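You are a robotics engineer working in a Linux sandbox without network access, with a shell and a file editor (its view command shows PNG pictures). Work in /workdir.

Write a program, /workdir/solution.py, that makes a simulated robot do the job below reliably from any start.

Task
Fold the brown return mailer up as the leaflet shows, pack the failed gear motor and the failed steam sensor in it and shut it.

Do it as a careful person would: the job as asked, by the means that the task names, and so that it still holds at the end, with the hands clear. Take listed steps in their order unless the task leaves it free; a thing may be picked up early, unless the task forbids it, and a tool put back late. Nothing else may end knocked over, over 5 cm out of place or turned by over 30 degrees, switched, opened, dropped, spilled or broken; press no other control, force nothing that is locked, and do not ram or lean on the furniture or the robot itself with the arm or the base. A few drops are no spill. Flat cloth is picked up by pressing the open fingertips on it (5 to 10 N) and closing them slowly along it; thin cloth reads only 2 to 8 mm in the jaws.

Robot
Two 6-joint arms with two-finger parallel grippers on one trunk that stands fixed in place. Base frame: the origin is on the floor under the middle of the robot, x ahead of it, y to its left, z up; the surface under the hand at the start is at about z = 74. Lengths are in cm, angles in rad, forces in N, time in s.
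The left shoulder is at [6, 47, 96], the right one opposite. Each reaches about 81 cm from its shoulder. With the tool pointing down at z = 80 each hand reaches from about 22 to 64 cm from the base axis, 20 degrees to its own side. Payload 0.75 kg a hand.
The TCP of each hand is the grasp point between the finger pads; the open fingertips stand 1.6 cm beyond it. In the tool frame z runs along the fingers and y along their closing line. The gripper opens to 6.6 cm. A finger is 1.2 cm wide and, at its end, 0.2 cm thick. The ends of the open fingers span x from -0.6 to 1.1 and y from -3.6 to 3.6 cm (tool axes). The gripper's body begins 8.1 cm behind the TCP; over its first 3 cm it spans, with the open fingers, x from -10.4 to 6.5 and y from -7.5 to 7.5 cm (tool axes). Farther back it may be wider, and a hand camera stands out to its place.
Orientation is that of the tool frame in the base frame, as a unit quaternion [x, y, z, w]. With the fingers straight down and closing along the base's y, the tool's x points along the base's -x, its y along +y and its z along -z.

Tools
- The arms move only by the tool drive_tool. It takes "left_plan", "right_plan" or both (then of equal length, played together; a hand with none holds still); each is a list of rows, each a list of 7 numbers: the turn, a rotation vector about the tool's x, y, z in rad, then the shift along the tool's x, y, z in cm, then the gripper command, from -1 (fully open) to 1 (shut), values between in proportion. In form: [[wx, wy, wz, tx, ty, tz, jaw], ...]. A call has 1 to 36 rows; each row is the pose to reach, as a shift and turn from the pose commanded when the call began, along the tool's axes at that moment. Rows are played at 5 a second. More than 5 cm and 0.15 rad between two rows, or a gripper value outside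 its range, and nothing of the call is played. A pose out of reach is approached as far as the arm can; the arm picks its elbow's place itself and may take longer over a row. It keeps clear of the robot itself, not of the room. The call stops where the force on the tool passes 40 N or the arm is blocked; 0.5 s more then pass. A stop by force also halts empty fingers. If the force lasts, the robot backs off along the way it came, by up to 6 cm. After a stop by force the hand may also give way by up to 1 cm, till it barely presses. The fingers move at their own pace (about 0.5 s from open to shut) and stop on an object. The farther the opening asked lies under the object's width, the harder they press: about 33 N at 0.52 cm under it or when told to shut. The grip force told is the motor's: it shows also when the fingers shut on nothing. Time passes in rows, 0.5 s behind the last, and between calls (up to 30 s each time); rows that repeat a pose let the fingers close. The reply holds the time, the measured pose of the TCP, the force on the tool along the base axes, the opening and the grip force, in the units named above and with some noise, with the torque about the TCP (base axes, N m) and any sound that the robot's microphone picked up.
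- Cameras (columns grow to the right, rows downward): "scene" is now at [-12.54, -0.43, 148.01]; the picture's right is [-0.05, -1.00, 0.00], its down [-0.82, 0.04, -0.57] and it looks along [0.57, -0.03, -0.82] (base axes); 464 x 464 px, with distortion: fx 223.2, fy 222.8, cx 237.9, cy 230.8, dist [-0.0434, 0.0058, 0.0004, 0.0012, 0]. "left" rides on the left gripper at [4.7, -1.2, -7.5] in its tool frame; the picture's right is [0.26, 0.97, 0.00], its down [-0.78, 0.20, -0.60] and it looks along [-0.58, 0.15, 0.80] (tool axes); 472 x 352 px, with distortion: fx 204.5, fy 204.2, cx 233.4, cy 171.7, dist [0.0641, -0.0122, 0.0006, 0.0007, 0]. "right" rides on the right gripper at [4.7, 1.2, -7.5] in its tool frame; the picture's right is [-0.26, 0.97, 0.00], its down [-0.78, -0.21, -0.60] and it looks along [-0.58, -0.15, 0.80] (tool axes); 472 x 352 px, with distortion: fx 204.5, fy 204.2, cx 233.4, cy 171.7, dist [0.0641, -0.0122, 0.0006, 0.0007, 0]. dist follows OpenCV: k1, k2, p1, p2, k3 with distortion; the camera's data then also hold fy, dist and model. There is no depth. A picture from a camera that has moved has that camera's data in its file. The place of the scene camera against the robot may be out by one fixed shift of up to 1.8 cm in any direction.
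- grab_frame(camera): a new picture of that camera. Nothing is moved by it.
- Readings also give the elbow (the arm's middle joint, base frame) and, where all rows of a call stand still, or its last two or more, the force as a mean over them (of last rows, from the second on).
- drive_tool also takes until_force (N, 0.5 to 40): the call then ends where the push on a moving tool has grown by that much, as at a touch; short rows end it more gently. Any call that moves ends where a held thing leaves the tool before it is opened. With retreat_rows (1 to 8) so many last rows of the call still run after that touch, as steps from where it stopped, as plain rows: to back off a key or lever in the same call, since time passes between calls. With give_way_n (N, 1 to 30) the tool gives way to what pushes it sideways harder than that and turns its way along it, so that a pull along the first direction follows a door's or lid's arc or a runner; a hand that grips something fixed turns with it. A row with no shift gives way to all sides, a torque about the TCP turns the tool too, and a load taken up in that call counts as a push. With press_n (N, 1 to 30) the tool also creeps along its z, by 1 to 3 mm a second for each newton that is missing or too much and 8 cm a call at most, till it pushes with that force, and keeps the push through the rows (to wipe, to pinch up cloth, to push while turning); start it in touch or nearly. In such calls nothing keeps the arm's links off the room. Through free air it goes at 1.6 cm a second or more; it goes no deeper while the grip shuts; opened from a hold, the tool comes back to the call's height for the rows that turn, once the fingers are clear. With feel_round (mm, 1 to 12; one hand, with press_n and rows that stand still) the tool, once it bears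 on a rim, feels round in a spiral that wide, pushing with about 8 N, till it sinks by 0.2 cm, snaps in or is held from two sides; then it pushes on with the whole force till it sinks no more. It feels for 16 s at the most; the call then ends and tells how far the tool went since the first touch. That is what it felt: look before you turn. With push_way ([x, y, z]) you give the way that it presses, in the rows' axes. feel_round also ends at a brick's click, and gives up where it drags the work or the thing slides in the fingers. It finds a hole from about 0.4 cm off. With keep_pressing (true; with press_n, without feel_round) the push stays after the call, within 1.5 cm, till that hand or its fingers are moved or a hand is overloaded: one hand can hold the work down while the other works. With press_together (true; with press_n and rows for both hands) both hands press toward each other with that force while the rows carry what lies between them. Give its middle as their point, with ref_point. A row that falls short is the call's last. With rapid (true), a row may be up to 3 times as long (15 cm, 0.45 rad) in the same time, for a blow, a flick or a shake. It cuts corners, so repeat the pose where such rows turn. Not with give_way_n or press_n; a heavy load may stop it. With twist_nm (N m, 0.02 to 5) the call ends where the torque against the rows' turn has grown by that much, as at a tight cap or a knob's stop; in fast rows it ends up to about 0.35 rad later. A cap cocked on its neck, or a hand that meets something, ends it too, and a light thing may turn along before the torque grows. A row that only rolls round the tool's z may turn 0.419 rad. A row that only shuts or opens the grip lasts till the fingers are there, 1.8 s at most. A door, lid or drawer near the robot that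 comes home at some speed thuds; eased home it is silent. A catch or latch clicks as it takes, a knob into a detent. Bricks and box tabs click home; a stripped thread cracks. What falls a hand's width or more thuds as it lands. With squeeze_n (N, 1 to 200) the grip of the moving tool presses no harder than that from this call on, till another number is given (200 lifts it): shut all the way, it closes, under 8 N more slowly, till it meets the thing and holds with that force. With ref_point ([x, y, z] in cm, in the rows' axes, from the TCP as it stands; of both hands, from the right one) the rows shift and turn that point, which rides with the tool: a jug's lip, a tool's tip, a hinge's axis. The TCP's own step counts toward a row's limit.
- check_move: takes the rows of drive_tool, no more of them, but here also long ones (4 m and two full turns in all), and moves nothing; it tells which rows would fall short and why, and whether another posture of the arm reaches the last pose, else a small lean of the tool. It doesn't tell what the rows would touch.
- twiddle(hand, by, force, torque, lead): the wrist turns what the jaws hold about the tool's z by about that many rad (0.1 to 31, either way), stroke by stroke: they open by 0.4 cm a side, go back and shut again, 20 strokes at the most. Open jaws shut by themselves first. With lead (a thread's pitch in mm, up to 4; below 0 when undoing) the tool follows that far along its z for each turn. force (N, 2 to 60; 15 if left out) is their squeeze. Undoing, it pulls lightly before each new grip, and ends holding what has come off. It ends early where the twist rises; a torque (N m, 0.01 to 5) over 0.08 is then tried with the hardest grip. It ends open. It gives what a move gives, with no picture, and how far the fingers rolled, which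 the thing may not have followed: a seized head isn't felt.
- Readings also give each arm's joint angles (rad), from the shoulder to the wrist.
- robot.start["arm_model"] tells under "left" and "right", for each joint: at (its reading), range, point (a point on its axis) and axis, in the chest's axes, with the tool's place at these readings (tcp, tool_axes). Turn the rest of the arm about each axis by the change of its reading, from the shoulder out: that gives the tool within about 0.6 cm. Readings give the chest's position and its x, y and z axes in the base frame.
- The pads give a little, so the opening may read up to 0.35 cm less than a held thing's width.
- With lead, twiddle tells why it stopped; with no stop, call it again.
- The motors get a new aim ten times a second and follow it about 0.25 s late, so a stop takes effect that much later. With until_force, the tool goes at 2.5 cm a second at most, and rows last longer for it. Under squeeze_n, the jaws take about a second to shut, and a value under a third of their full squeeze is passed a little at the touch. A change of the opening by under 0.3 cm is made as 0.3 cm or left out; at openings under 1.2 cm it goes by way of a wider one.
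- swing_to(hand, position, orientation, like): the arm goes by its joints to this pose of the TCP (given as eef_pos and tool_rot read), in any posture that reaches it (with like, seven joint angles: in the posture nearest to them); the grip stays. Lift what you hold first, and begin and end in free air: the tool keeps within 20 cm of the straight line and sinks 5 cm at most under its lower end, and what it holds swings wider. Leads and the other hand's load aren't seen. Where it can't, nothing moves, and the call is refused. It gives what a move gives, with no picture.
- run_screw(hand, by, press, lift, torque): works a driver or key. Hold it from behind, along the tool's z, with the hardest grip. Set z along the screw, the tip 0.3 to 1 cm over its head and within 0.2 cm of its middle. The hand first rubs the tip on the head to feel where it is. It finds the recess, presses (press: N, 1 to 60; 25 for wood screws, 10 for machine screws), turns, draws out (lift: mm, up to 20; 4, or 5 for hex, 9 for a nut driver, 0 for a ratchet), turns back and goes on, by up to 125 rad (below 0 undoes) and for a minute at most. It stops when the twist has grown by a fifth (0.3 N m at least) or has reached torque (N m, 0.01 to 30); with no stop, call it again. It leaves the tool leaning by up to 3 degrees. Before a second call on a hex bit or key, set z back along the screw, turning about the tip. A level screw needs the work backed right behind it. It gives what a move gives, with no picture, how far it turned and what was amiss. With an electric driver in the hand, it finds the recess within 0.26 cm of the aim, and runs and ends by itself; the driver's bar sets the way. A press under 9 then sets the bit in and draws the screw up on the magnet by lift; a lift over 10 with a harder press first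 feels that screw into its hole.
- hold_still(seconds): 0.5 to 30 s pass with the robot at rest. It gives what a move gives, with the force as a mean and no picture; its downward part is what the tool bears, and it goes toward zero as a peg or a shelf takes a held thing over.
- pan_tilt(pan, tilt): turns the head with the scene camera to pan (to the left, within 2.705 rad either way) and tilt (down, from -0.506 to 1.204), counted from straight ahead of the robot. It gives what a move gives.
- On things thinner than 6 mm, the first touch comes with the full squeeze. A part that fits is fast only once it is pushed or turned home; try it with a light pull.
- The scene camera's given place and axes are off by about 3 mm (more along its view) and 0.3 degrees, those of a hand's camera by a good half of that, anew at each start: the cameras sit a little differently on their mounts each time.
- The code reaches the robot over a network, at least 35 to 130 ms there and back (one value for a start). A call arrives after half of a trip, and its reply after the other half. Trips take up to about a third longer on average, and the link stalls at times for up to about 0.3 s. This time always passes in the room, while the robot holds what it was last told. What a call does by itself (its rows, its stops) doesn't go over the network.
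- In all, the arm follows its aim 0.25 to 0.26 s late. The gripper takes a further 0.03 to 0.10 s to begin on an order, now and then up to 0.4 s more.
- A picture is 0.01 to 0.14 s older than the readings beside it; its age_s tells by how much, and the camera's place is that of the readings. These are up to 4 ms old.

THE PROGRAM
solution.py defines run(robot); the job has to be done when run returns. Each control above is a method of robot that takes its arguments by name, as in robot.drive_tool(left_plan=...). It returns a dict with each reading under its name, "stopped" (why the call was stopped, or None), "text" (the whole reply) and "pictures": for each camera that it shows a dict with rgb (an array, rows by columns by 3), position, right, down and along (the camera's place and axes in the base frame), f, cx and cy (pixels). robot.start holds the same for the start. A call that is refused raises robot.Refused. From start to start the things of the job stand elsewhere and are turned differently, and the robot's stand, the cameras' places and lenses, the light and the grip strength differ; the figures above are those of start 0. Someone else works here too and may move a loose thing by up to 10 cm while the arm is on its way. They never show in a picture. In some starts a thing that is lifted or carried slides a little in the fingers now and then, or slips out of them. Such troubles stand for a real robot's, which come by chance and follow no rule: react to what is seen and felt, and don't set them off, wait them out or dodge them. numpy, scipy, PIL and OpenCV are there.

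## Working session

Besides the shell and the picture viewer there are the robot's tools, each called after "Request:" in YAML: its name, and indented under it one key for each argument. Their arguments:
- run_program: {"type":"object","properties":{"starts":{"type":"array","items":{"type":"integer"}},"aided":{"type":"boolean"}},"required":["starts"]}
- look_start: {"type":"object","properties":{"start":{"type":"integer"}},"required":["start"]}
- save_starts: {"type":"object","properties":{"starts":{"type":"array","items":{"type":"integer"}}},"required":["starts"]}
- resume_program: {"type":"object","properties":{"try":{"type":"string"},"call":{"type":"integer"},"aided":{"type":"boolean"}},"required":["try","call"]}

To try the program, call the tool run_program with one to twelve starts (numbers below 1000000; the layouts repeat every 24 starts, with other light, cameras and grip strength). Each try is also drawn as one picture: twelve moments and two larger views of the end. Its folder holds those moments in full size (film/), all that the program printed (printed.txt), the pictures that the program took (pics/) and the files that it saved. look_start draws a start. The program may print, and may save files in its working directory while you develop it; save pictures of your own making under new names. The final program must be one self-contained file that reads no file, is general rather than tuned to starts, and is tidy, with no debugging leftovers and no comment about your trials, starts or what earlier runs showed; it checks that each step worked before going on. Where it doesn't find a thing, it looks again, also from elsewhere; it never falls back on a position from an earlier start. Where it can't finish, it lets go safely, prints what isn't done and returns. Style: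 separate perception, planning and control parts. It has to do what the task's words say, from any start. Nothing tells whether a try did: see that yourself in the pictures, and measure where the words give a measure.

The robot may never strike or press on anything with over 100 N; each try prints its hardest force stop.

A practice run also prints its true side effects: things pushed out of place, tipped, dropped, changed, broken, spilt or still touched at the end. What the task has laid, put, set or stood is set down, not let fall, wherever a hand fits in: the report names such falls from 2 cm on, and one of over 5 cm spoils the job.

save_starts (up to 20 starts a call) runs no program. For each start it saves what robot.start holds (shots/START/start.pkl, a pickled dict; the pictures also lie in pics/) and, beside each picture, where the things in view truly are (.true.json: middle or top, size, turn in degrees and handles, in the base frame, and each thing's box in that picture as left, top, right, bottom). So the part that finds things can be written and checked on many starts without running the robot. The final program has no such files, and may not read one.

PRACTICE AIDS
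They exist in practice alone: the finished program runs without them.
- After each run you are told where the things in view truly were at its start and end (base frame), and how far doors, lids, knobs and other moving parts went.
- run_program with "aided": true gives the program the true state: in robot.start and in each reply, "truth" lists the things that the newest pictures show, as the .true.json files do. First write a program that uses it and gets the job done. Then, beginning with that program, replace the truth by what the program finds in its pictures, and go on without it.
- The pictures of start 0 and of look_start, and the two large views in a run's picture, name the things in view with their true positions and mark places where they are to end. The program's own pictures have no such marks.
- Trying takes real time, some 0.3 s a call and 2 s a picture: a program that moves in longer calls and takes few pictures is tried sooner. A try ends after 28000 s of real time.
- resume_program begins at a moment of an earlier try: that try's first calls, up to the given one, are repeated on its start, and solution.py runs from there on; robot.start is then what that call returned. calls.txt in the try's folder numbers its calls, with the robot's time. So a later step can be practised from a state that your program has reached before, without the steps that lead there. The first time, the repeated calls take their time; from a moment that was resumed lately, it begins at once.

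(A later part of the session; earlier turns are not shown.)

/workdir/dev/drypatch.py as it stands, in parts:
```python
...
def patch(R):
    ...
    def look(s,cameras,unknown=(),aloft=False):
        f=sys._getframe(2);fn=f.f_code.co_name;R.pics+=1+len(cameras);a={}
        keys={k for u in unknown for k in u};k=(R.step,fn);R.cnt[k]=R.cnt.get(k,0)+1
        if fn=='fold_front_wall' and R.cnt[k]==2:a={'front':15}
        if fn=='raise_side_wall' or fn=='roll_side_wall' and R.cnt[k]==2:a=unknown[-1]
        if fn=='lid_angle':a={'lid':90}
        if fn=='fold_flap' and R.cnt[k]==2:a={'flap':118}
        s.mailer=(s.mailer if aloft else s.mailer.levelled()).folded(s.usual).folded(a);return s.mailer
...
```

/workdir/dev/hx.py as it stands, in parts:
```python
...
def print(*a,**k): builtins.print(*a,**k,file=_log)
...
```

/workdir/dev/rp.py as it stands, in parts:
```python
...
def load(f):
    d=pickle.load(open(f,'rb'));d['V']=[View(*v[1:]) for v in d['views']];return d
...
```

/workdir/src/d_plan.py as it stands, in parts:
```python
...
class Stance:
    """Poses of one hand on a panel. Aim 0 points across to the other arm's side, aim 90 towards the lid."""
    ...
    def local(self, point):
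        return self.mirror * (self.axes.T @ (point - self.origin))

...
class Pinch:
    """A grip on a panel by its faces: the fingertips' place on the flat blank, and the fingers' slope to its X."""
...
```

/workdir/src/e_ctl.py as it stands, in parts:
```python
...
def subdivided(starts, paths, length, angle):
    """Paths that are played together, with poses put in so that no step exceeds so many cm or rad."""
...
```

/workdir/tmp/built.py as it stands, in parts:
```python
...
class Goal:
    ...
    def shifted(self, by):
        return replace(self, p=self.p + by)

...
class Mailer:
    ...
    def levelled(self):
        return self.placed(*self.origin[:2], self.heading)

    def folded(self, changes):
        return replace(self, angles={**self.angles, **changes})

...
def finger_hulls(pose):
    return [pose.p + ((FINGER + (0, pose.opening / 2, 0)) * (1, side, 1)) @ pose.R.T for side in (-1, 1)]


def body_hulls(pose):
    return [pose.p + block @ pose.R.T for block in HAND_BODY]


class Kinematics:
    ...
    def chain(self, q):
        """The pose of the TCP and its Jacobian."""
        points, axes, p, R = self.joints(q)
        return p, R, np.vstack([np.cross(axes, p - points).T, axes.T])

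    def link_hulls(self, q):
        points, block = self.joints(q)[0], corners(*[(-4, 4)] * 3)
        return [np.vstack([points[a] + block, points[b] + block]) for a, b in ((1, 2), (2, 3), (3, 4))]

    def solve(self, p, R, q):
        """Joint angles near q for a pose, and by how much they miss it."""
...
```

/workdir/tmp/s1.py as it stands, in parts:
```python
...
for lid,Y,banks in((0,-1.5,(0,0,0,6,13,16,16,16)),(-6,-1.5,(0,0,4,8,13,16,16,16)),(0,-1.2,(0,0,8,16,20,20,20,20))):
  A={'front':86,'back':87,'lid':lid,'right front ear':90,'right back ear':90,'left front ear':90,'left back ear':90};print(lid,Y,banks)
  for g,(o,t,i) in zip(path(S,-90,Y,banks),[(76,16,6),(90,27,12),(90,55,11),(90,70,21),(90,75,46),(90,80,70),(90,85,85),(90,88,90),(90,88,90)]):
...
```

```bash
cd /workdir && ls runs/086_start27 | head -80; sed -n 108,116p runs/086_start27/calls.txt | cut -c1-300; cat > tmp/a.py <<'E'
import sys,pickle,glob; sys.path.insert(0,'src')
from f_job import *
np.set_printoptions(precision=1,suppress=True,linewidth=200)
for f in ['runs/086_start27/look_111.pkl','runs/086_start27/look_140.pkl','runs/086_start24/look_111.pkl']:
    d=pickle.load(open(f,'rb'));seen=d['out'];arms=d['views'][-1][3];A=arms['right']
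    ear=Pinch(RIGHT,"right back ear",8.5,8.5,28)
    goal=ear.goal(seen.folded({ear.panel:44}),5.0);outward=Stance(RIGHT,seen.levelled()).way(1,0,0)
    path=subdivided({'r':A.goal},{'r':[goal.shifted(6.5*outward+1.5*UP),goal.shifted(6.5*outward+.3*UP),goal]},1.5,.11)['r']
    q=A.goal_q;print(f,np.degrees(q),np.degrees(A.kin.range).T)
    for g in path:
        q,miss=A.kin.solve(g.p,g.R,q);J=A.kin.chain(q)[2];J[3:]*=20
        print(Stance(RIGHT,seen.levelled()).local(g.tip),np.degrees(q),round(miss,2),round(np.linalg.svd(J)[1][-1],1),[round(float(h[:,2].min()-74),1) for h in finger_hulls(g)+body_hulls(g)+A.kin.link_hulls(q)])
E
python tmp/a.py
```

```text
cal_025.pkl
calls.txt
film
film.png
inbox_338.pkl
inbox_361.pkl
log.txt
look_066.pkl
look_080.pkl
look_098.pkl
look_107.pkl
look_111.pkl
look_123.pkl
look_126.pkl
look_136.pkl
look_140.pkl
look_159.pkl
look_162.pkl
look_172.pkl
look_183.pkl
look_192.pkl
look_204.pkl
look_215.pkl
look_226.pkl
look_233.pkl
look_243.pkl
look_252.pkl
look_268.pkl
look_275.pkl
look_284.pkl
look_293.pkl
look_309.pkl
look_329.pkl
look_353.pkl
look_366.pkl
look_376.pkl
look_386.pkl
look_393.pkl
look_402.pkl
look_415.pkl
look_422.pkl
part_026.pkl
part_027.pkl
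part_029.pkl
part_033.pkl
part_035.pkl
part_045.pkl
part_047.pkl
part_048.pkl
part_052.pkl
part_054.pkl
part_317.pkl
part_320.pkl
part_322.pkl
part_341.pkl
part_345.pkl
part_347.pkl
pics
printed.txt
sight_068.pkl
sight_082.pkl
snap_00.pkl
snap_01.pkl
snap_02.pkl
snap_03.pkl
snap_04.pkl
snap_05.pkl
snap_06.pkl
snap_07.pkl
snap_08.pkl
snap_09.pkl
snap_10.pkl
snap_11.pkl
snap_12.pkl
snap_13.pkl
snap_14.pkl
snap_15.pkl
snap_99.pkl
solution.py
108 145.1 s swing_to
109 146.1 s drive_tool
110 146.1 s grab_frame
111 146.2 s grab_frame
112 148.6 s drive_tool
113 149.6 s drive_tool
114 151.3 s drive_tool
115 154.6 s swing_to
116 155.8 s drive_tool
runs/086_start27/look_111.pkl [  13.5   36.2  114.4 -105.9  -64.2  151.6] [[-175. -104.    2. -175. -105. -175.]
 [ 175.   70.  178.  175.  126.  175.]]
[14.5  9.1  4.6] [  13.9   37.5  115.7 -104.2  -63.2  148.3] 0.0 8.7 [1.9, 6.5, 2.3, 9.0, 4.2, 7.1, 18.0, 20.3, 11.4]
[14.8  8.5  3.3] [  14.2   39.   116.8 -102.4  -62.3  144.9] 0.0 8.6 [1.0, 5.0, 1.1, 7.7, 3.1, 5.9, 18.0, 19.3, 10.2]
[14.8  8.5  2.1] [  14.2   41.1  116.2 -101.7  -62.   143.2] 0.0 8.5 [-0.2, 3.8, -0.1, 6.5, 1.9, 4.7, 18.0, 18.2, 9.0]
[13.5  8.5  2.1] [  15.8   41.9  114.2 -100.9  -61.6  144.8] 0.0 8.4 [-0.3, 3.8, -0.2, 6.5, 1.8, 4.7, 18.0, 18.1, 8.9]
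[12.2  8.5  2. ] [  17.3   42.7  112.1 -100.3  -61.2  146.3] 0.0 8.3 [-0.3, 3.7, -0.2, 6.4, 1.8, 4.6, 18.0, 17.9, 8.9]
[10.9  8.5  2. ] [ 18.7  43.5 109.9 -99.8 -60.8 148. ] 0.0 8.3 [-0.4, 3.6, -0.3, 6.3, 1.7, 4.5, 18.0, 17.8, 8.8]
[9.6 8.5 1.9] [ 20.1  44.4 107.6 -99.5 -60.5 149.7] 0.0 8.2 [-0.4, 3.6, -0.3, 6.3, 1.7, 4.5, 18.0, 17.6, 8.8]
[8.3 8.5 1.8] [ 21.4  45.4 105.3 -99.2 -60.1 151.4] 0.0 8.1 [-0.5, 3.5, -0.4, 6.2, 1.6, 4.4, 18.0, 17.4, 8.7]
runs/086_start27/look_140.pkl [  13.7   33.6  113.2 -110.9  -64.9  160.6] [[-175. -104.    2. -175. -105. -175.]
 [ 175.   70.  178.  175.  126.  175.]]
[14.5  9.2  5.8] [  14.    34.7  115.  -109.2  -63.5  157.3] 0.0 8.9 [3.3, 7.6, 4.2, 10.9, 5.4, 8.8, 18.0, 22.0, 13.4]
[14.9  8.5  4.6] [  14.3   36.   116.6 -107.4  -62.3  153.9] 0.0 8.7 [2.4, 6.1, 2.9, 9.6, 4.2, 7.5, 18.0, 21.0, 12.1]
[14.9  8.5  3.4] [  14.3   38.1  116.1 -106.6  -61.8  152.2] 0.0 8.6 [1.2, 4.9, 1.7, 8.4, 3.0, 6.3, 18.0, 19.9, 10.9]
[13.6  8.5  3.3] [  15.8   38.9  114.1 -106.   -61.5  153.7] 0.0 8.5 [1.1, 4.8, 1.7, 8.3, 3.0, 6.3, 18.0, 19.8, 10.9]
[12.3  8.5  3.3] [  17.3   39.8  111.9 -105.4  -61.2  155.3] 0.0 8.5 [1.0, 4.8, 1.6, 8.3, 2.9, 6.2, 18.0, 19.6, 10.8]
[11.   8.5  3.2] [  18.7   40.7  109.7 -105.   -60.9  156.9] 0.0 8.4 [1.0, 4.7, 1.6, 8.2, 2.8, 6.2, 18.0, 19.5, 10.8]
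[9.7 8.5 3.2] [  20.1   41.7  107.4 -104.6  -60.6  158.6] 0.0 8.3 [0.9, 4.7, 1.5, 8.1, 2.8, 6.1, 18.0, 19.3, 10.7]
[8.4 8.5 3.1] [  21.3   42.7  105.  -104.4  -60.2  160.3] 0.0 8.2 [0.9, 4.6, 1.4, 8.1, 2.7, 6.0, 18.0, 19.1, 10.6]
runs/086_start24/look_111.pkl [  14.    34.1  113.9 -109.8  -63.8  158.6] [[-175. -104.    2. -175. -105. -175.]
 [ 175.   70.  178.  175.  126.  175.]]
[14.5  9.3  5.5] [  14.3   34.9  115.7 -108.1  -62.8  155.9] 0.0 8.8 [3.0, 7.3, 3.9, 10.5, 5.1, 8.5, 18.0, 21.8, 13.0]
[14.9  8.5  4.6] [  14.7   35.8  117.5 -106.3  -61.9  153. ] 0.0 8.7 [2.3, 6.1, 2.9, 9.5, 4.2, 7.5, 18.0, 21.0, 12.0]
[14.9  8.5  3.4] [  14.7   37.9  117.  -105.5  -61.5  151.3] 0.0 8.6 [1.1, 4.9, 1.7, 8.3, 3.0, 6.3, 18.0, 19.9, 10.8]
[13.6  8.5  3.3] [  16.2   38.7  115.  -104.9  -61.2  152.8] 0.0 8.5 [1.1, 4.8, 1.6, 8.3, 2.9, 6.2, 18.0, 19.8, 10.8]
[12.3  8.5  3.2] [  17.7   39.6  112.8 -104.3  -60.8  154.4] 0.0 8.4 [1.0, 4.8, 1.5, 8.2, 2.8, 6.1, 18.0, 19.6, 10.7]
[11.   8.5  3.2] [  19.1   40.5  110.6 -103.9  -60.5  156. ] 0.0 8.3 [0.9, 4.7, 1.5, 8.1, 2.8, 6.1, 18.0, 19.4, 10.7]
[9.7 8.5 3.1] [  20.5   41.5  108.3 -103.5  -60.2  157.7] 0.0 8.2 [0.9, 4.6, 1.4, 8.1, 2.7, 6.0, 18.0, 19.3, 10.6]
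[8.4 8.5 3.1] [  21.7   42.5  105.9 -103.3  -59.9  159.4] 0.0 8.1 [0.8, 4.6, 1.4, 8.0, 2.7, 6.0, 18.0, 19.1, 10.5]
```

```bash
cd /workdir && grep -h "!!" runs/0[78]*/log.txt | grep -v "click" | sed -E 's/^ *!! [0-9]+ //; s/row [0-9]+/row N/; s/:[0-9]+//g' | cut -c1-170 | sort | uniq -c | sort -rn | head -40
```

```text
     11 roll_side_wall ['stopped in row N (right hand): the held thing left the tool; the commanded pose is now the measured one']
      7 roll_side_wall ['stopped in row N (left hand): the held thing left the tool; the commanded pose is now the measured one']
      2 ['stopped in row N (left hand): the arm was blocked; the commanded pose is now the measured one']
      1 release<fold_flap ['stopped in row N (left hand): the held thing left the tool; the commanded pose is now the measured one']
      1 lift_front_edge<fold_front_wall ['stopped in row N (left hand): the force on the tool passed its limit at 40 N (the readings are from after the stop); the commanded pose 
      1 fold_back_wall ['stopped in row N (right hand): the force on the tool passed its limit at 40 N (the readings are from after the stop); the commanded pose is now the measu
      1 ['stopped in row N (right hand): the held thing left the tool; the commanded pose is now the measured one']
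      1 ['stopped in row N (right hand): the force on the tool passed its limit at 46 N (the readings are from after the stop); the commanded pose is now the measured one']
      1 ['stopped in row N (left hand): the held thing left the tool; the commanded pose is now the measured one']
      1  ['stopped in row N (right hand): the force on the tool passed its limit at 40 N (the readings are from after the stop); the commanded pose is now the measured one']
```

```bash
cd /workdir && grep -h -A1 "left the tool" runs/08[3-6]*/log.txt | cut -c1-210 | head -50
```

```text
  !! 369 release:81<fold_flap:467 ['stopped in row 3 (left hand): the held thing left the tool; the commanded pose is now the measured one']
[369] 512s move release:81<fold_flap:467 | r [5.7 2.5 10.9] e[0. 0. 0.] F[2 -2 2] w5.49 | rw=104
## Could not shut the lid: stopped in row 3 (left hand): the held thing left the tool; the commanded pose is now the measured one.
[370] 513s move withdraw:94<recover:518 | l [0.5 3.1 14.3] e[0. 0. 0.] F[1 -1 2] w4.09 | T=109
--
  !! 235 roll_side_wall:326 ['stopped in row 3 (right hand): the held thing left the tool; the commanded pose is now the measured one']
[235] 335s move roll_side_wall:326 | r [6.7 -1.1 3.3] e[0. 0. 0.] F[-2 2 0] w3.4 | box[36.1, 1.1, 74.2] -2 t0 ri=51
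--
  !! 238 roll_side_wall:326 ['stopped in row 2 (right hand): the held thing left the tool; the commanded pose is now the measured one']
[238] 338s move roll_side_wall:326 | r [7.2 -1.1 3.2] e[0. 0. 0.] F[2 -1 0] w2.18 | box[36.0, 1.1, 74.2] -1 t0 rt=90 ri=68
--
  !! 281 roll_side_wall:326 ['stopped in row 2 (left hand): the held thing left the tool; the commanded pose is now the measured one']
[281] 395s move roll_side_wall:326 | l [7.3 -0.6 3.1] e[-0. 0. 0.] F[1 -1 0] w2.28 | box[35.9, 0.7, 74.1] 1 t0 li=57
--
  !! 223 roll_side_wall:326 ['stopped in row 2 (right hand): the held thing left the tool; the commanded pose is now the measured one']
[223] 315s move roll_side_wall:326 | r [7.4 -1.3 3.3] e[0. 0. 0.] F[1 -1 1] w2.43 | box[35.7, 0.6, 74.1] -2 t0 rfe=89 rbe=89 ri=63
--
  !! 266 roll_side_wall:326 ['stopped in row 2 (left hand): the held thing left the tool; the commanded pose is now the measured one']
[266] 370s move roll_side_wall:326 | l [7.3 -0.5 3. ] e[-0. 0. 0.] F[1 0 1] w2.26 | li=59
--
  !! 230 roll_side_wall:326 ['stopped in row 3 (right hand): the held thing left the tool; the commanded pose is now the measured one']
[230] 325s move roll_side_wall:326 | r [6.6 -0.8 3.1] e[0. 0. 0.] F[-1 0 1] w3.49 | box[36.0, 1.0, 74.2] -3 t0 ri=52
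--
  !! 233 roll_side_wall:326 ['stopped in row 2 (right hand): the held thing left the tool; the commanded pose is now the measured one']
[233] 328s move roll_side_wall:326 | r [7.4 -1. 3. ] e[0. 0. 0.] F[-3 1 0] w2.38 | box[36.0, 1.1, 74.2] -3 t0 rfe=90 ri=67
--
  !! 246 roll_side_wall:326 ['stopped in row 2 (right hand): the held thing left the tool; the commanded pose is now the measured one']
[246] 333s move roll_side_wall:326 | r [7.3 -0.6 3. ] e[0. 0. 0.] F[-1 -1 0] w2.37 | ri=68
--
  !! 231 roll_side_wall:326 ['stopped in row 2 (right hand): the held thing left the tool; the commanded pose is now the measured one']
[231] 339s move roll_side_wall:326 | r [7.4 -0.7 3. ] e[0. 0. 0.] F[1 -1 0] w2.38 | box[35.4, 0.6, 74.1] -3 t0 rfe=89 rbe=89 ri=68
--
  !! 217 roll_side_wall:326 ['stopped in row 2 (right hand): the held thing left the tool; the commanded pose is now the measured one']
[217] 329s move roll_side_wall:326 | r [7.3 -0.8 3. ] e[0. 0. 0.] F[-3 2 1] w2.14 | box[36.2, 0.7, 74.2] -2 t0 rbe=92 ri=71
--
  !! 256 roll_side_wall:326 ['stopped in row 3 (left hand): the held thing left the tool; the commanded pose is now the measured one']
[256] 384s move roll_side_wall:326 | l [6.8 -0.3 3.3] e[-0. 0. 0.] F[1 -1 1] w3.4 | li=41
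--
  !! 259 roll_side_wall:326 ['stopped in row 2 (left hand): the held thing left the tool; the commanded pose is now the measured one']
[259] 387s move roll_side_wall:326 | l [7.5 -0.5 3. ] e[-0. 0. 0.] F[2 -1 0] w2.14 | box[36.0, -0.3, 74.1] -1 t0 li=59
```

```bash
cd /workdir && W=230 dev/lg 086 'raise_side_wall:(275|277|278)' | sed 's/raise_side_wall//'
```

```text
--- /workdir/runs/086_start24
[221] 314s reach :275<roll_side_wall:320 | r [22.1 -0.8 1.4] e[-0. 0.1 -0. ] F[2 -3 4] w0.0 | l [5.9 5.3 10.4] e[0.1 0.1 0.1] F[-4 5 -5] w0.21 | box[35.0, 0.2, 77.1] -1 t12
[222] 316s move :277<roll_side_wall:320 | r [19.9 -0.9 1.2] e[0.3 0.4 -0.1] F[4 -3 4] w0.0 | box[35.3, 0.6, 77.1] -1 t12
[223] 318s move :278<roll_side_wall:320 | r [19.2 -1.1 2.5] e[0.2 0.1 -0.1] F[0 4 -5] w0.0 | l [5.9 5.4 7.5] e[0.5 0.8 0.7] F[5 -3 3] w0.21 | box[35.6, 0.7, 74.8] -2 t5 B=81 ro=10 rt=7 ri=7
[261] 367s reach :275<roll_side_wall:320 | l [21.6 -1.9 1.4] e[-0.1 0.1 0. ] F[1 -3 4] w0.0 | r [5.6 5.3 10.1] e[-0. -0.1 -0.2] F[0 -1 -4] w0.21 | box[35.2, 0.6, 78.1] -2 t2
[262] 369s move :277<roll_side_wall:320 | l [19.6 -1.6 1.2] e[0.3 0.4 -0.1] F[6 -5 3] w0.0 | box[35.6, 0.1, 78.1] -1 t2
[263] 372s move :278<roll_side_wall:320 | l [18.5 -1.6 2.4] e[0.2 0. -0.2] F[-1 3 -7] w0.0 | r [5.7 5.4 7.1] e[0.2 0.5 0.3] F[5 -4 4] w0.21 | box[35.6, 0.3, 75.1] 0 t2 lo=13 lt=8 li=7
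--- /workdir/runs/086_start25
[225] 318s reach :275<roll_side_wall:320 | r [21.7 -1.7 1.2] e[0.1 -0.1 -0.1] F[-1 4 -4] w0.0 | l [6. 5.2 10.7] e[-0. 0.2 0.4] F[2 -3 2] w0.2 | box[36.0, 0.2, 77.2] -1 t13
[226] 320s move :277<roll_side_wall:320 | r [19.6 -2.1 1.4] e[0.3 0.1 0.1] F[6 -3 4] w0.0 | box[36.6, 1.0, 77.1] -1 t12 ro=3
[227] 323s move :278<roll_side_wall:320 | r [18.8 -2.2 2.5] e[0.2 -0.1 -0.1] F[-2 4 -6] w0.0 | l [5.7 5.5 7.3] e[0.4 0.8 0.5] F[5 -4 3] w0.2 | box[36.4, 0.9, 74.4] -1 t3 B=83 ro=12 rt=8 ri=8
[270] 377s reach :275<roll_side_wall:320 | l [21.9 -1.5 1.5] e[-0. 0.1 0.1] F[1 -3 4] w0.0 | r [5.8 5.2 10.2] e[0.1 -0. -0.1] F[-2 4 -3] w0.23 | box[36.3, 1.1, 78.0] -2 t1
[271] 379s move :277<roll_side_wall:320 | l [19.6 -1.5 1.2] e[0.3 0.1 -0.1] F[3 -5 4] w0.0 | box[36.4, 0.7, 77.9] -2 t1
[272] 381s move :278<roll_side_wall:320 | l [18.6 -1.1 2.5] e[0.1 -0. -0.1] F[0 5 -6] w0.0 | r [5.7 5.4 6.8] e[0.1 0.2 0. ] F[3 -5 3] w0.23 | box[36.2, 0.9, 74.7] -1 t3 lo=14 lt=8 li=7
--- /workdir/runs/086_start27
[247] 329s reach :275<roll_side_wall:320 | r [21.5 -1.5 1.4] e[-0.1 -0.1 -0. ] F[-1 2 1] w0.0 | l [5.9 5.2 10.7] e[-0. 0.1 0.4] F[2 -3 2] w0.18 | box[36.7, -0.8, 77.2] -1 t11
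[248] 331s move :277<roll_side_wall:320 | r [20. -1.5 1.1] e[0.7 0.3 -0.2] F[6 -4 4] w0.0 | box[37.1, -0.1, 77.0] -1 t11
[249] 333s move :278<roll_side_wall:320 | r [19. -1.4 2.4] e[0.4 0.1 -0.2] F[1 4 -4] w0.0 | l [5.7 5.4 7.3] e[0.3 0.8 0.5] F[6 -5 2] w0.18 | box[37.1, -0.1, 74.4] -2 t2 B=83 ro=12 rt=9 ri=8
[288] 381s reach :275<roll_side_wall:320 | l [21.8 -2.2 1.3] e[-0.1 -0. -0.1] F[-1 2 0] w0.0 | r [5.7 5.1 10.3] e[0.1 0. 0. ] F[-4 6 -5] w0.22 | box[37.1, -0.4, 77.8] -3 t1
[289] 383s move :277<roll_side_wall:320 | l [19.6 -1.9 1.1] e[0.4 0.4 -0.2] F[5 -3 4] w0.0 | box[37.4, -0.7, 77.8] -3 t1
[290] 385s move :278<roll_side_wall:320 | l [18.6 -2. 2.3] e[0.3 0. -0.2] F[0 3 -5] w0.0 | r [5.6 5.1 7.2] e[-0. 0.4 0.4] F[5 -4 3] w0.22 | box[37.4, -0.5, 74.8] -2 t1 lo=13 lt=8 li=7
--- /workdir/runs/086_start28
[212] 298s reach :275<roll_side_wall:320 | r [21.8 -1.7 1.3] e[0. -0.2 -0.1] F[0 1 2] w0.0 | l [5.7 5.3 10.3] e[0. -0. 0.] F[-2 1 -6] w0.21 | box[35.4, -0.1, 77.1] -1 t10
[213] 300s move :277<roll_side_wall:320 | r [20. -1.4 1.2] e[0.6 0.3 -0.1] F[6 -2 4] w0.0 | box[36.0, 0.5, 77.1] -2 t11
[214] 302s move :278<roll_side_wall:320 | r [19. -1.6 2.5] e[0.3 -0.1 -0.1] F[1 2 -4] w0.0 | l [5.8 5.1 7.2] e[0.6 0.7 0.4] F[6 -5 3] w0.21 | box[36.1, 0.5, 74.6] -3 t4 B=82 ro=10 rt=8 ri=8
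[255] 352s reach :275<roll_side_wall:320 | l [21.9 -1.7 1.3] e[-0.1 0.1 -0.1] F[2 -4 4] w0.0 | r [5.4 5.4 10.4] e[0.1 0. 0.1] F[-4 6 -6] w0.18 | box[35.7, -0.2, 78.1] -2 t3
[256] 354s move :277<roll_side_wall:320 | l [19.6 -1.6 1.2] e[0.4 0.3 -0.1] F[5 -3 4] w0.0 | box[35.9, -0.4, 78.1] -2 t3
[257] 356s move :278<roll_side_wall:320 | l [18.5 -1.4 2.4] e[0.2 0.1 -0.1] F[0 4 -5] w0.0 | r [5.5 5.4 7.3] e[0.1 0.2 0.5] F[5 -5 3] w0.2 | box[35.8, -0.2, 75.1] -1 t4 lo=13 lt=8 li=7
--- /workdir/runs/086_start30
[220] 309s reach :275<roll_side_wall:320 | r [21.7 -1.2 1.4] e[0.1 0.1 -0. ] F[2 -4 4] w0.0 | l [5.7 5.3 10.5] e[-0.1 -0.1 0.2] F[-3 8 -5] w0.2 | box[35.7, 0.1, 77.0] -1 t11
[221] 311s move :277<roll_side_wall:320 | r [20.1 -1.1 1. ] e[0.4 0.4 -0.3] F[7 -4 3] w0.0 | box[36.3, 1.1, 76.8] -2 t10 ro=2
[222] 313s move :278<roll_side_wall:320 | r [19.1 -1. 2.4] e[0.2 0.2 -0.2] F[0 4 -5] w0.0 | l [5.6 5.6 7.3] e[0.5 0.7 0.5] F[5 -5 4] w0.2 | box[36.2, 1.0, 74.4] -3 t2 B=81 ro=12 rt=9 ri=8
[264] 365s reach :275<roll_side_wall:320 | l [22.7 -0.4 1.5] e[-0.1 0.1 0.1] F[1 -2 4] w0.0 | r [5. 5.5 10.3] e[0. -0.1 -0. ] F[-3 7 -5] w0.2 | box[35.6, 0.0, 77.0] -2 t6
[265] 367s move :277<roll_side_wall:320 | l [20.7 -0.3 1.2] e[0.5 0.3 -0.1] F[5 -3 2] w0.0 | box[36.0, -0.4, 76.9] -1 t6
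[266] 370s move :278<roll_side_wall:320 | l [18.4 -0.7 2.5] e[-0.1 -0.1 -0.1] F[-2 5 -5] w0.0 | r [5.6 5.5 7.5] e[-0.1 0.4 0.7] F[4 -3 5] w0.2 | box[36.0, 0.6, 74.7] -1 t4 lo=2
[290] 400s reach :275<roll_side_wall:320 | l [21.8 -1.2 1.5] e[0.1 0.1 0.1] F[1 -4 2] w0.0 | r [5.8 5.1 10.4] e[-0. -0. 0.1] F[0 -1 -5] w0.2 | box[36.2, 1.0, 77.9] -2 t2
[291] 402s move :277<roll_side_wall:320 | l [19.4 -1.4 1.3] e[0.4 0.3 0. ] F[3 -5 4] w0.0 | box[36.6, 0.7, 78.0] -2 t2
[292] 404s move :278<roll_side_wall:320 | l [18.2 -1. 2.5] e[0.2 0.1 -0.1] F[-1 3 -6] w0.0 | r [5.9 5.3 7.3] e[-0. 0.3 0.5] F[3 -3 3] w0.2 | box[36.3, 1.0, 75.1] -1 t4 L=-0 lo=13 lt=7 li=7
--- /workdir/runs/086_start31
[235] 316s reach :275<roll_side_wall:320 | r [21.6 -1.7 1.4] e[0.1 0.1 0.1] F[2 -4 3] w0.0 | l [6. 5.3 10.4] e[-0.1 -0. 0.1] F[-5 6 -5] w0.21 | box[35.1, -0.4, 77.3] 0 t11
[236] 318s move :277<roll_side_wall:320 | r [19.9 -1.5 1.2] e[0.6 0.4 -0.1] F[6 -4 4] w0.0 | box[35.7, 0.4, 77.2] -1 t11
[237] 320s move :278<roll_side_wall:320 | r [18.8 -1.9 2.5] e[0.3 0.2 -0.1] F[0 5 -6] w0.0 | l [5.8 5.3 7.2] e[0.4 0.7 0.4] F[5 -3 3] w0.21 | box[35.8, 0.3, 74.6] -1 t4 B=83 ro=12 rt=9 ri=8
[277] 370s reach :275<roll_side_wall:320 | l [21.7 -1.7 1.4] e[-0.1 -0.2 0. ] F[-1 0 2] w0.0 | r [5.7 5.5 10.5] e[-0.1 0.2 0.2] F[1 0 -5] w0.2 | box[35.5, 0.3, 78.1] 0 t2
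[278] 372s move :277<roll_side_wall:320 | l [19.5 -1.7 1.2] e[0.5 0.1 -0.1] F[5 -4 3] w0.0 | box[35.8, 0.1, 78.1] 0 t2
[279] 374s move :278<roll_side_wall:320 | l [18.4 -1.4 2.4] e[0.3 -0.2 -0.2] F[-2 4 -5] w0.0 | r [5.8 5.6 7.4] e[-0.1 0.4 0.6] F[5 -6 3] w0.2 | box[35.5, 0.3, 75.1] 1 t4 lo=13 lt=7 li=6
--- /workdir/runs/086_start35
[220] 321s reach :275<roll_side_wall:320 | r [21.7 -0.8 1.4] e[-0.1 0.1 -0. ] F[2 -3 3] w0.0 | l [5.7 5.4 10.5] e[0. 0. 0.2] F[-1 2 -6] w0.17 | box[35.2, -0.2, 77.1] -1 t11
[221] 323s move :277<roll_side_wall:320 | r [20. -0.6 1.2] e[0.5 0.6 -0.1] F[6 -3 3] w0.0 | box[35.8, 0.4, 77.1] -2 t11
[222] 325s move :278<roll_side_wall:320 | r [18.8 -1. 2.5] e[0.2 0.1 -0.1] F[0 2 -4] w0.0 | l [5.6 5.6 7.3] e[0.3 0.8 0.5] F[4 -5 2] w0.21 | box[35.7, 0.3, 74.5] -2 t3 B=81 ro=13 rt=8 ri=8
[262] 379s reach :275<roll_side_wall:320 | l [21.8 -1.8 1.5] e[-0. 0.2 0.1] F[2 -4 4] w0.0 | r [5.8 5.2 10.4] e[0.1 0. 0.1] F[-3 4 -6] w0.21 | box[35.5, 0.6, 78.2] -3 t1
[263] 381s move :277<roll_side_wall:320 | l [19.6 -1.5 1.4] e[0.4 0.5 0.1] F[4 -4 3] w0.0 | box[35.7, 0.3, 78.2] -3 t1
[264] 384s move :278<roll_side_wall:320 | l [18.5 -1.6 2.5] e[0.2 0.2 -0.1] F[-1 5 -6] w0.0 | r [5.7 5.1 7.4] e[0. 0.4 0.6] F[5 -4 2] w0.21 | box[35.8, 0.5, 75.1] -2 t1 lo=12 lt=8 li=8
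--- /workdir/runs/086_start37
[206] 311s reach :275<roll_side_wall:320 | r [22. -1.6 1.4] e[0.1 0.1 -0. ] F[2 -3 4] w0.0 | l [5.9 5.4 10.3] e[0.2 0. -0. ] F[-3 5 -4] w0.17 | box[35.8, 0.0, 76.8] -1 t11
[207] 313s move :277<roll_side_wall:320 | r [20.1 -1.4 1.1] e[0.5 0.3 -0.1] F[6 -3 2] w0.0 | box[36.2, 0.6, 76.7] -2 t11
[208] 315s move :278<roll_side_wall:320 | r [19.3 -1.7 2.5] e[0.3 0.2 -0.1] F[1 4 -6] w0.0 | l [5.7 5.5 7.1] e[0.6 0.8 0.3] F[5 -4 3] w0.17 | box[36.4, 0.7, 74.4] -2 t2 B=84 ro=10 rt=8 ri=8
[246] 366s reach :275<roll_side_wall:320 | l [21.8 -1.2 1.5] e[0. 0.2 0.1] F[2 -3 4] w0.0 | r [5.6 5.4 10.4] e[-0.1 0. 0. ] F[-1 0 -5] w0.17 | box[35.9, 0.3, 77.8] -2 t2
[247] 368s move :277<roll_side_wall:320 | l [19.7 -0.9 1.3] e[0.5 0.5 -0. ] F[4 -3 3] w0.0 | box[36.2, -0.1, 77.8] -1 t2
[248] 370s move :278<roll_side_wall:320 | l [18.7 -0.8 2.4] e[0.3 0.2 -0.2] F[1 5 -5] w0.0 | r [5.7 5.5 7.3] e[0.1 0.5 0.5] F[4 -2 2] w0.2 | box[36.1, 0.0, 74.9] 0 t3 lo=12 lt=8 li=7
```

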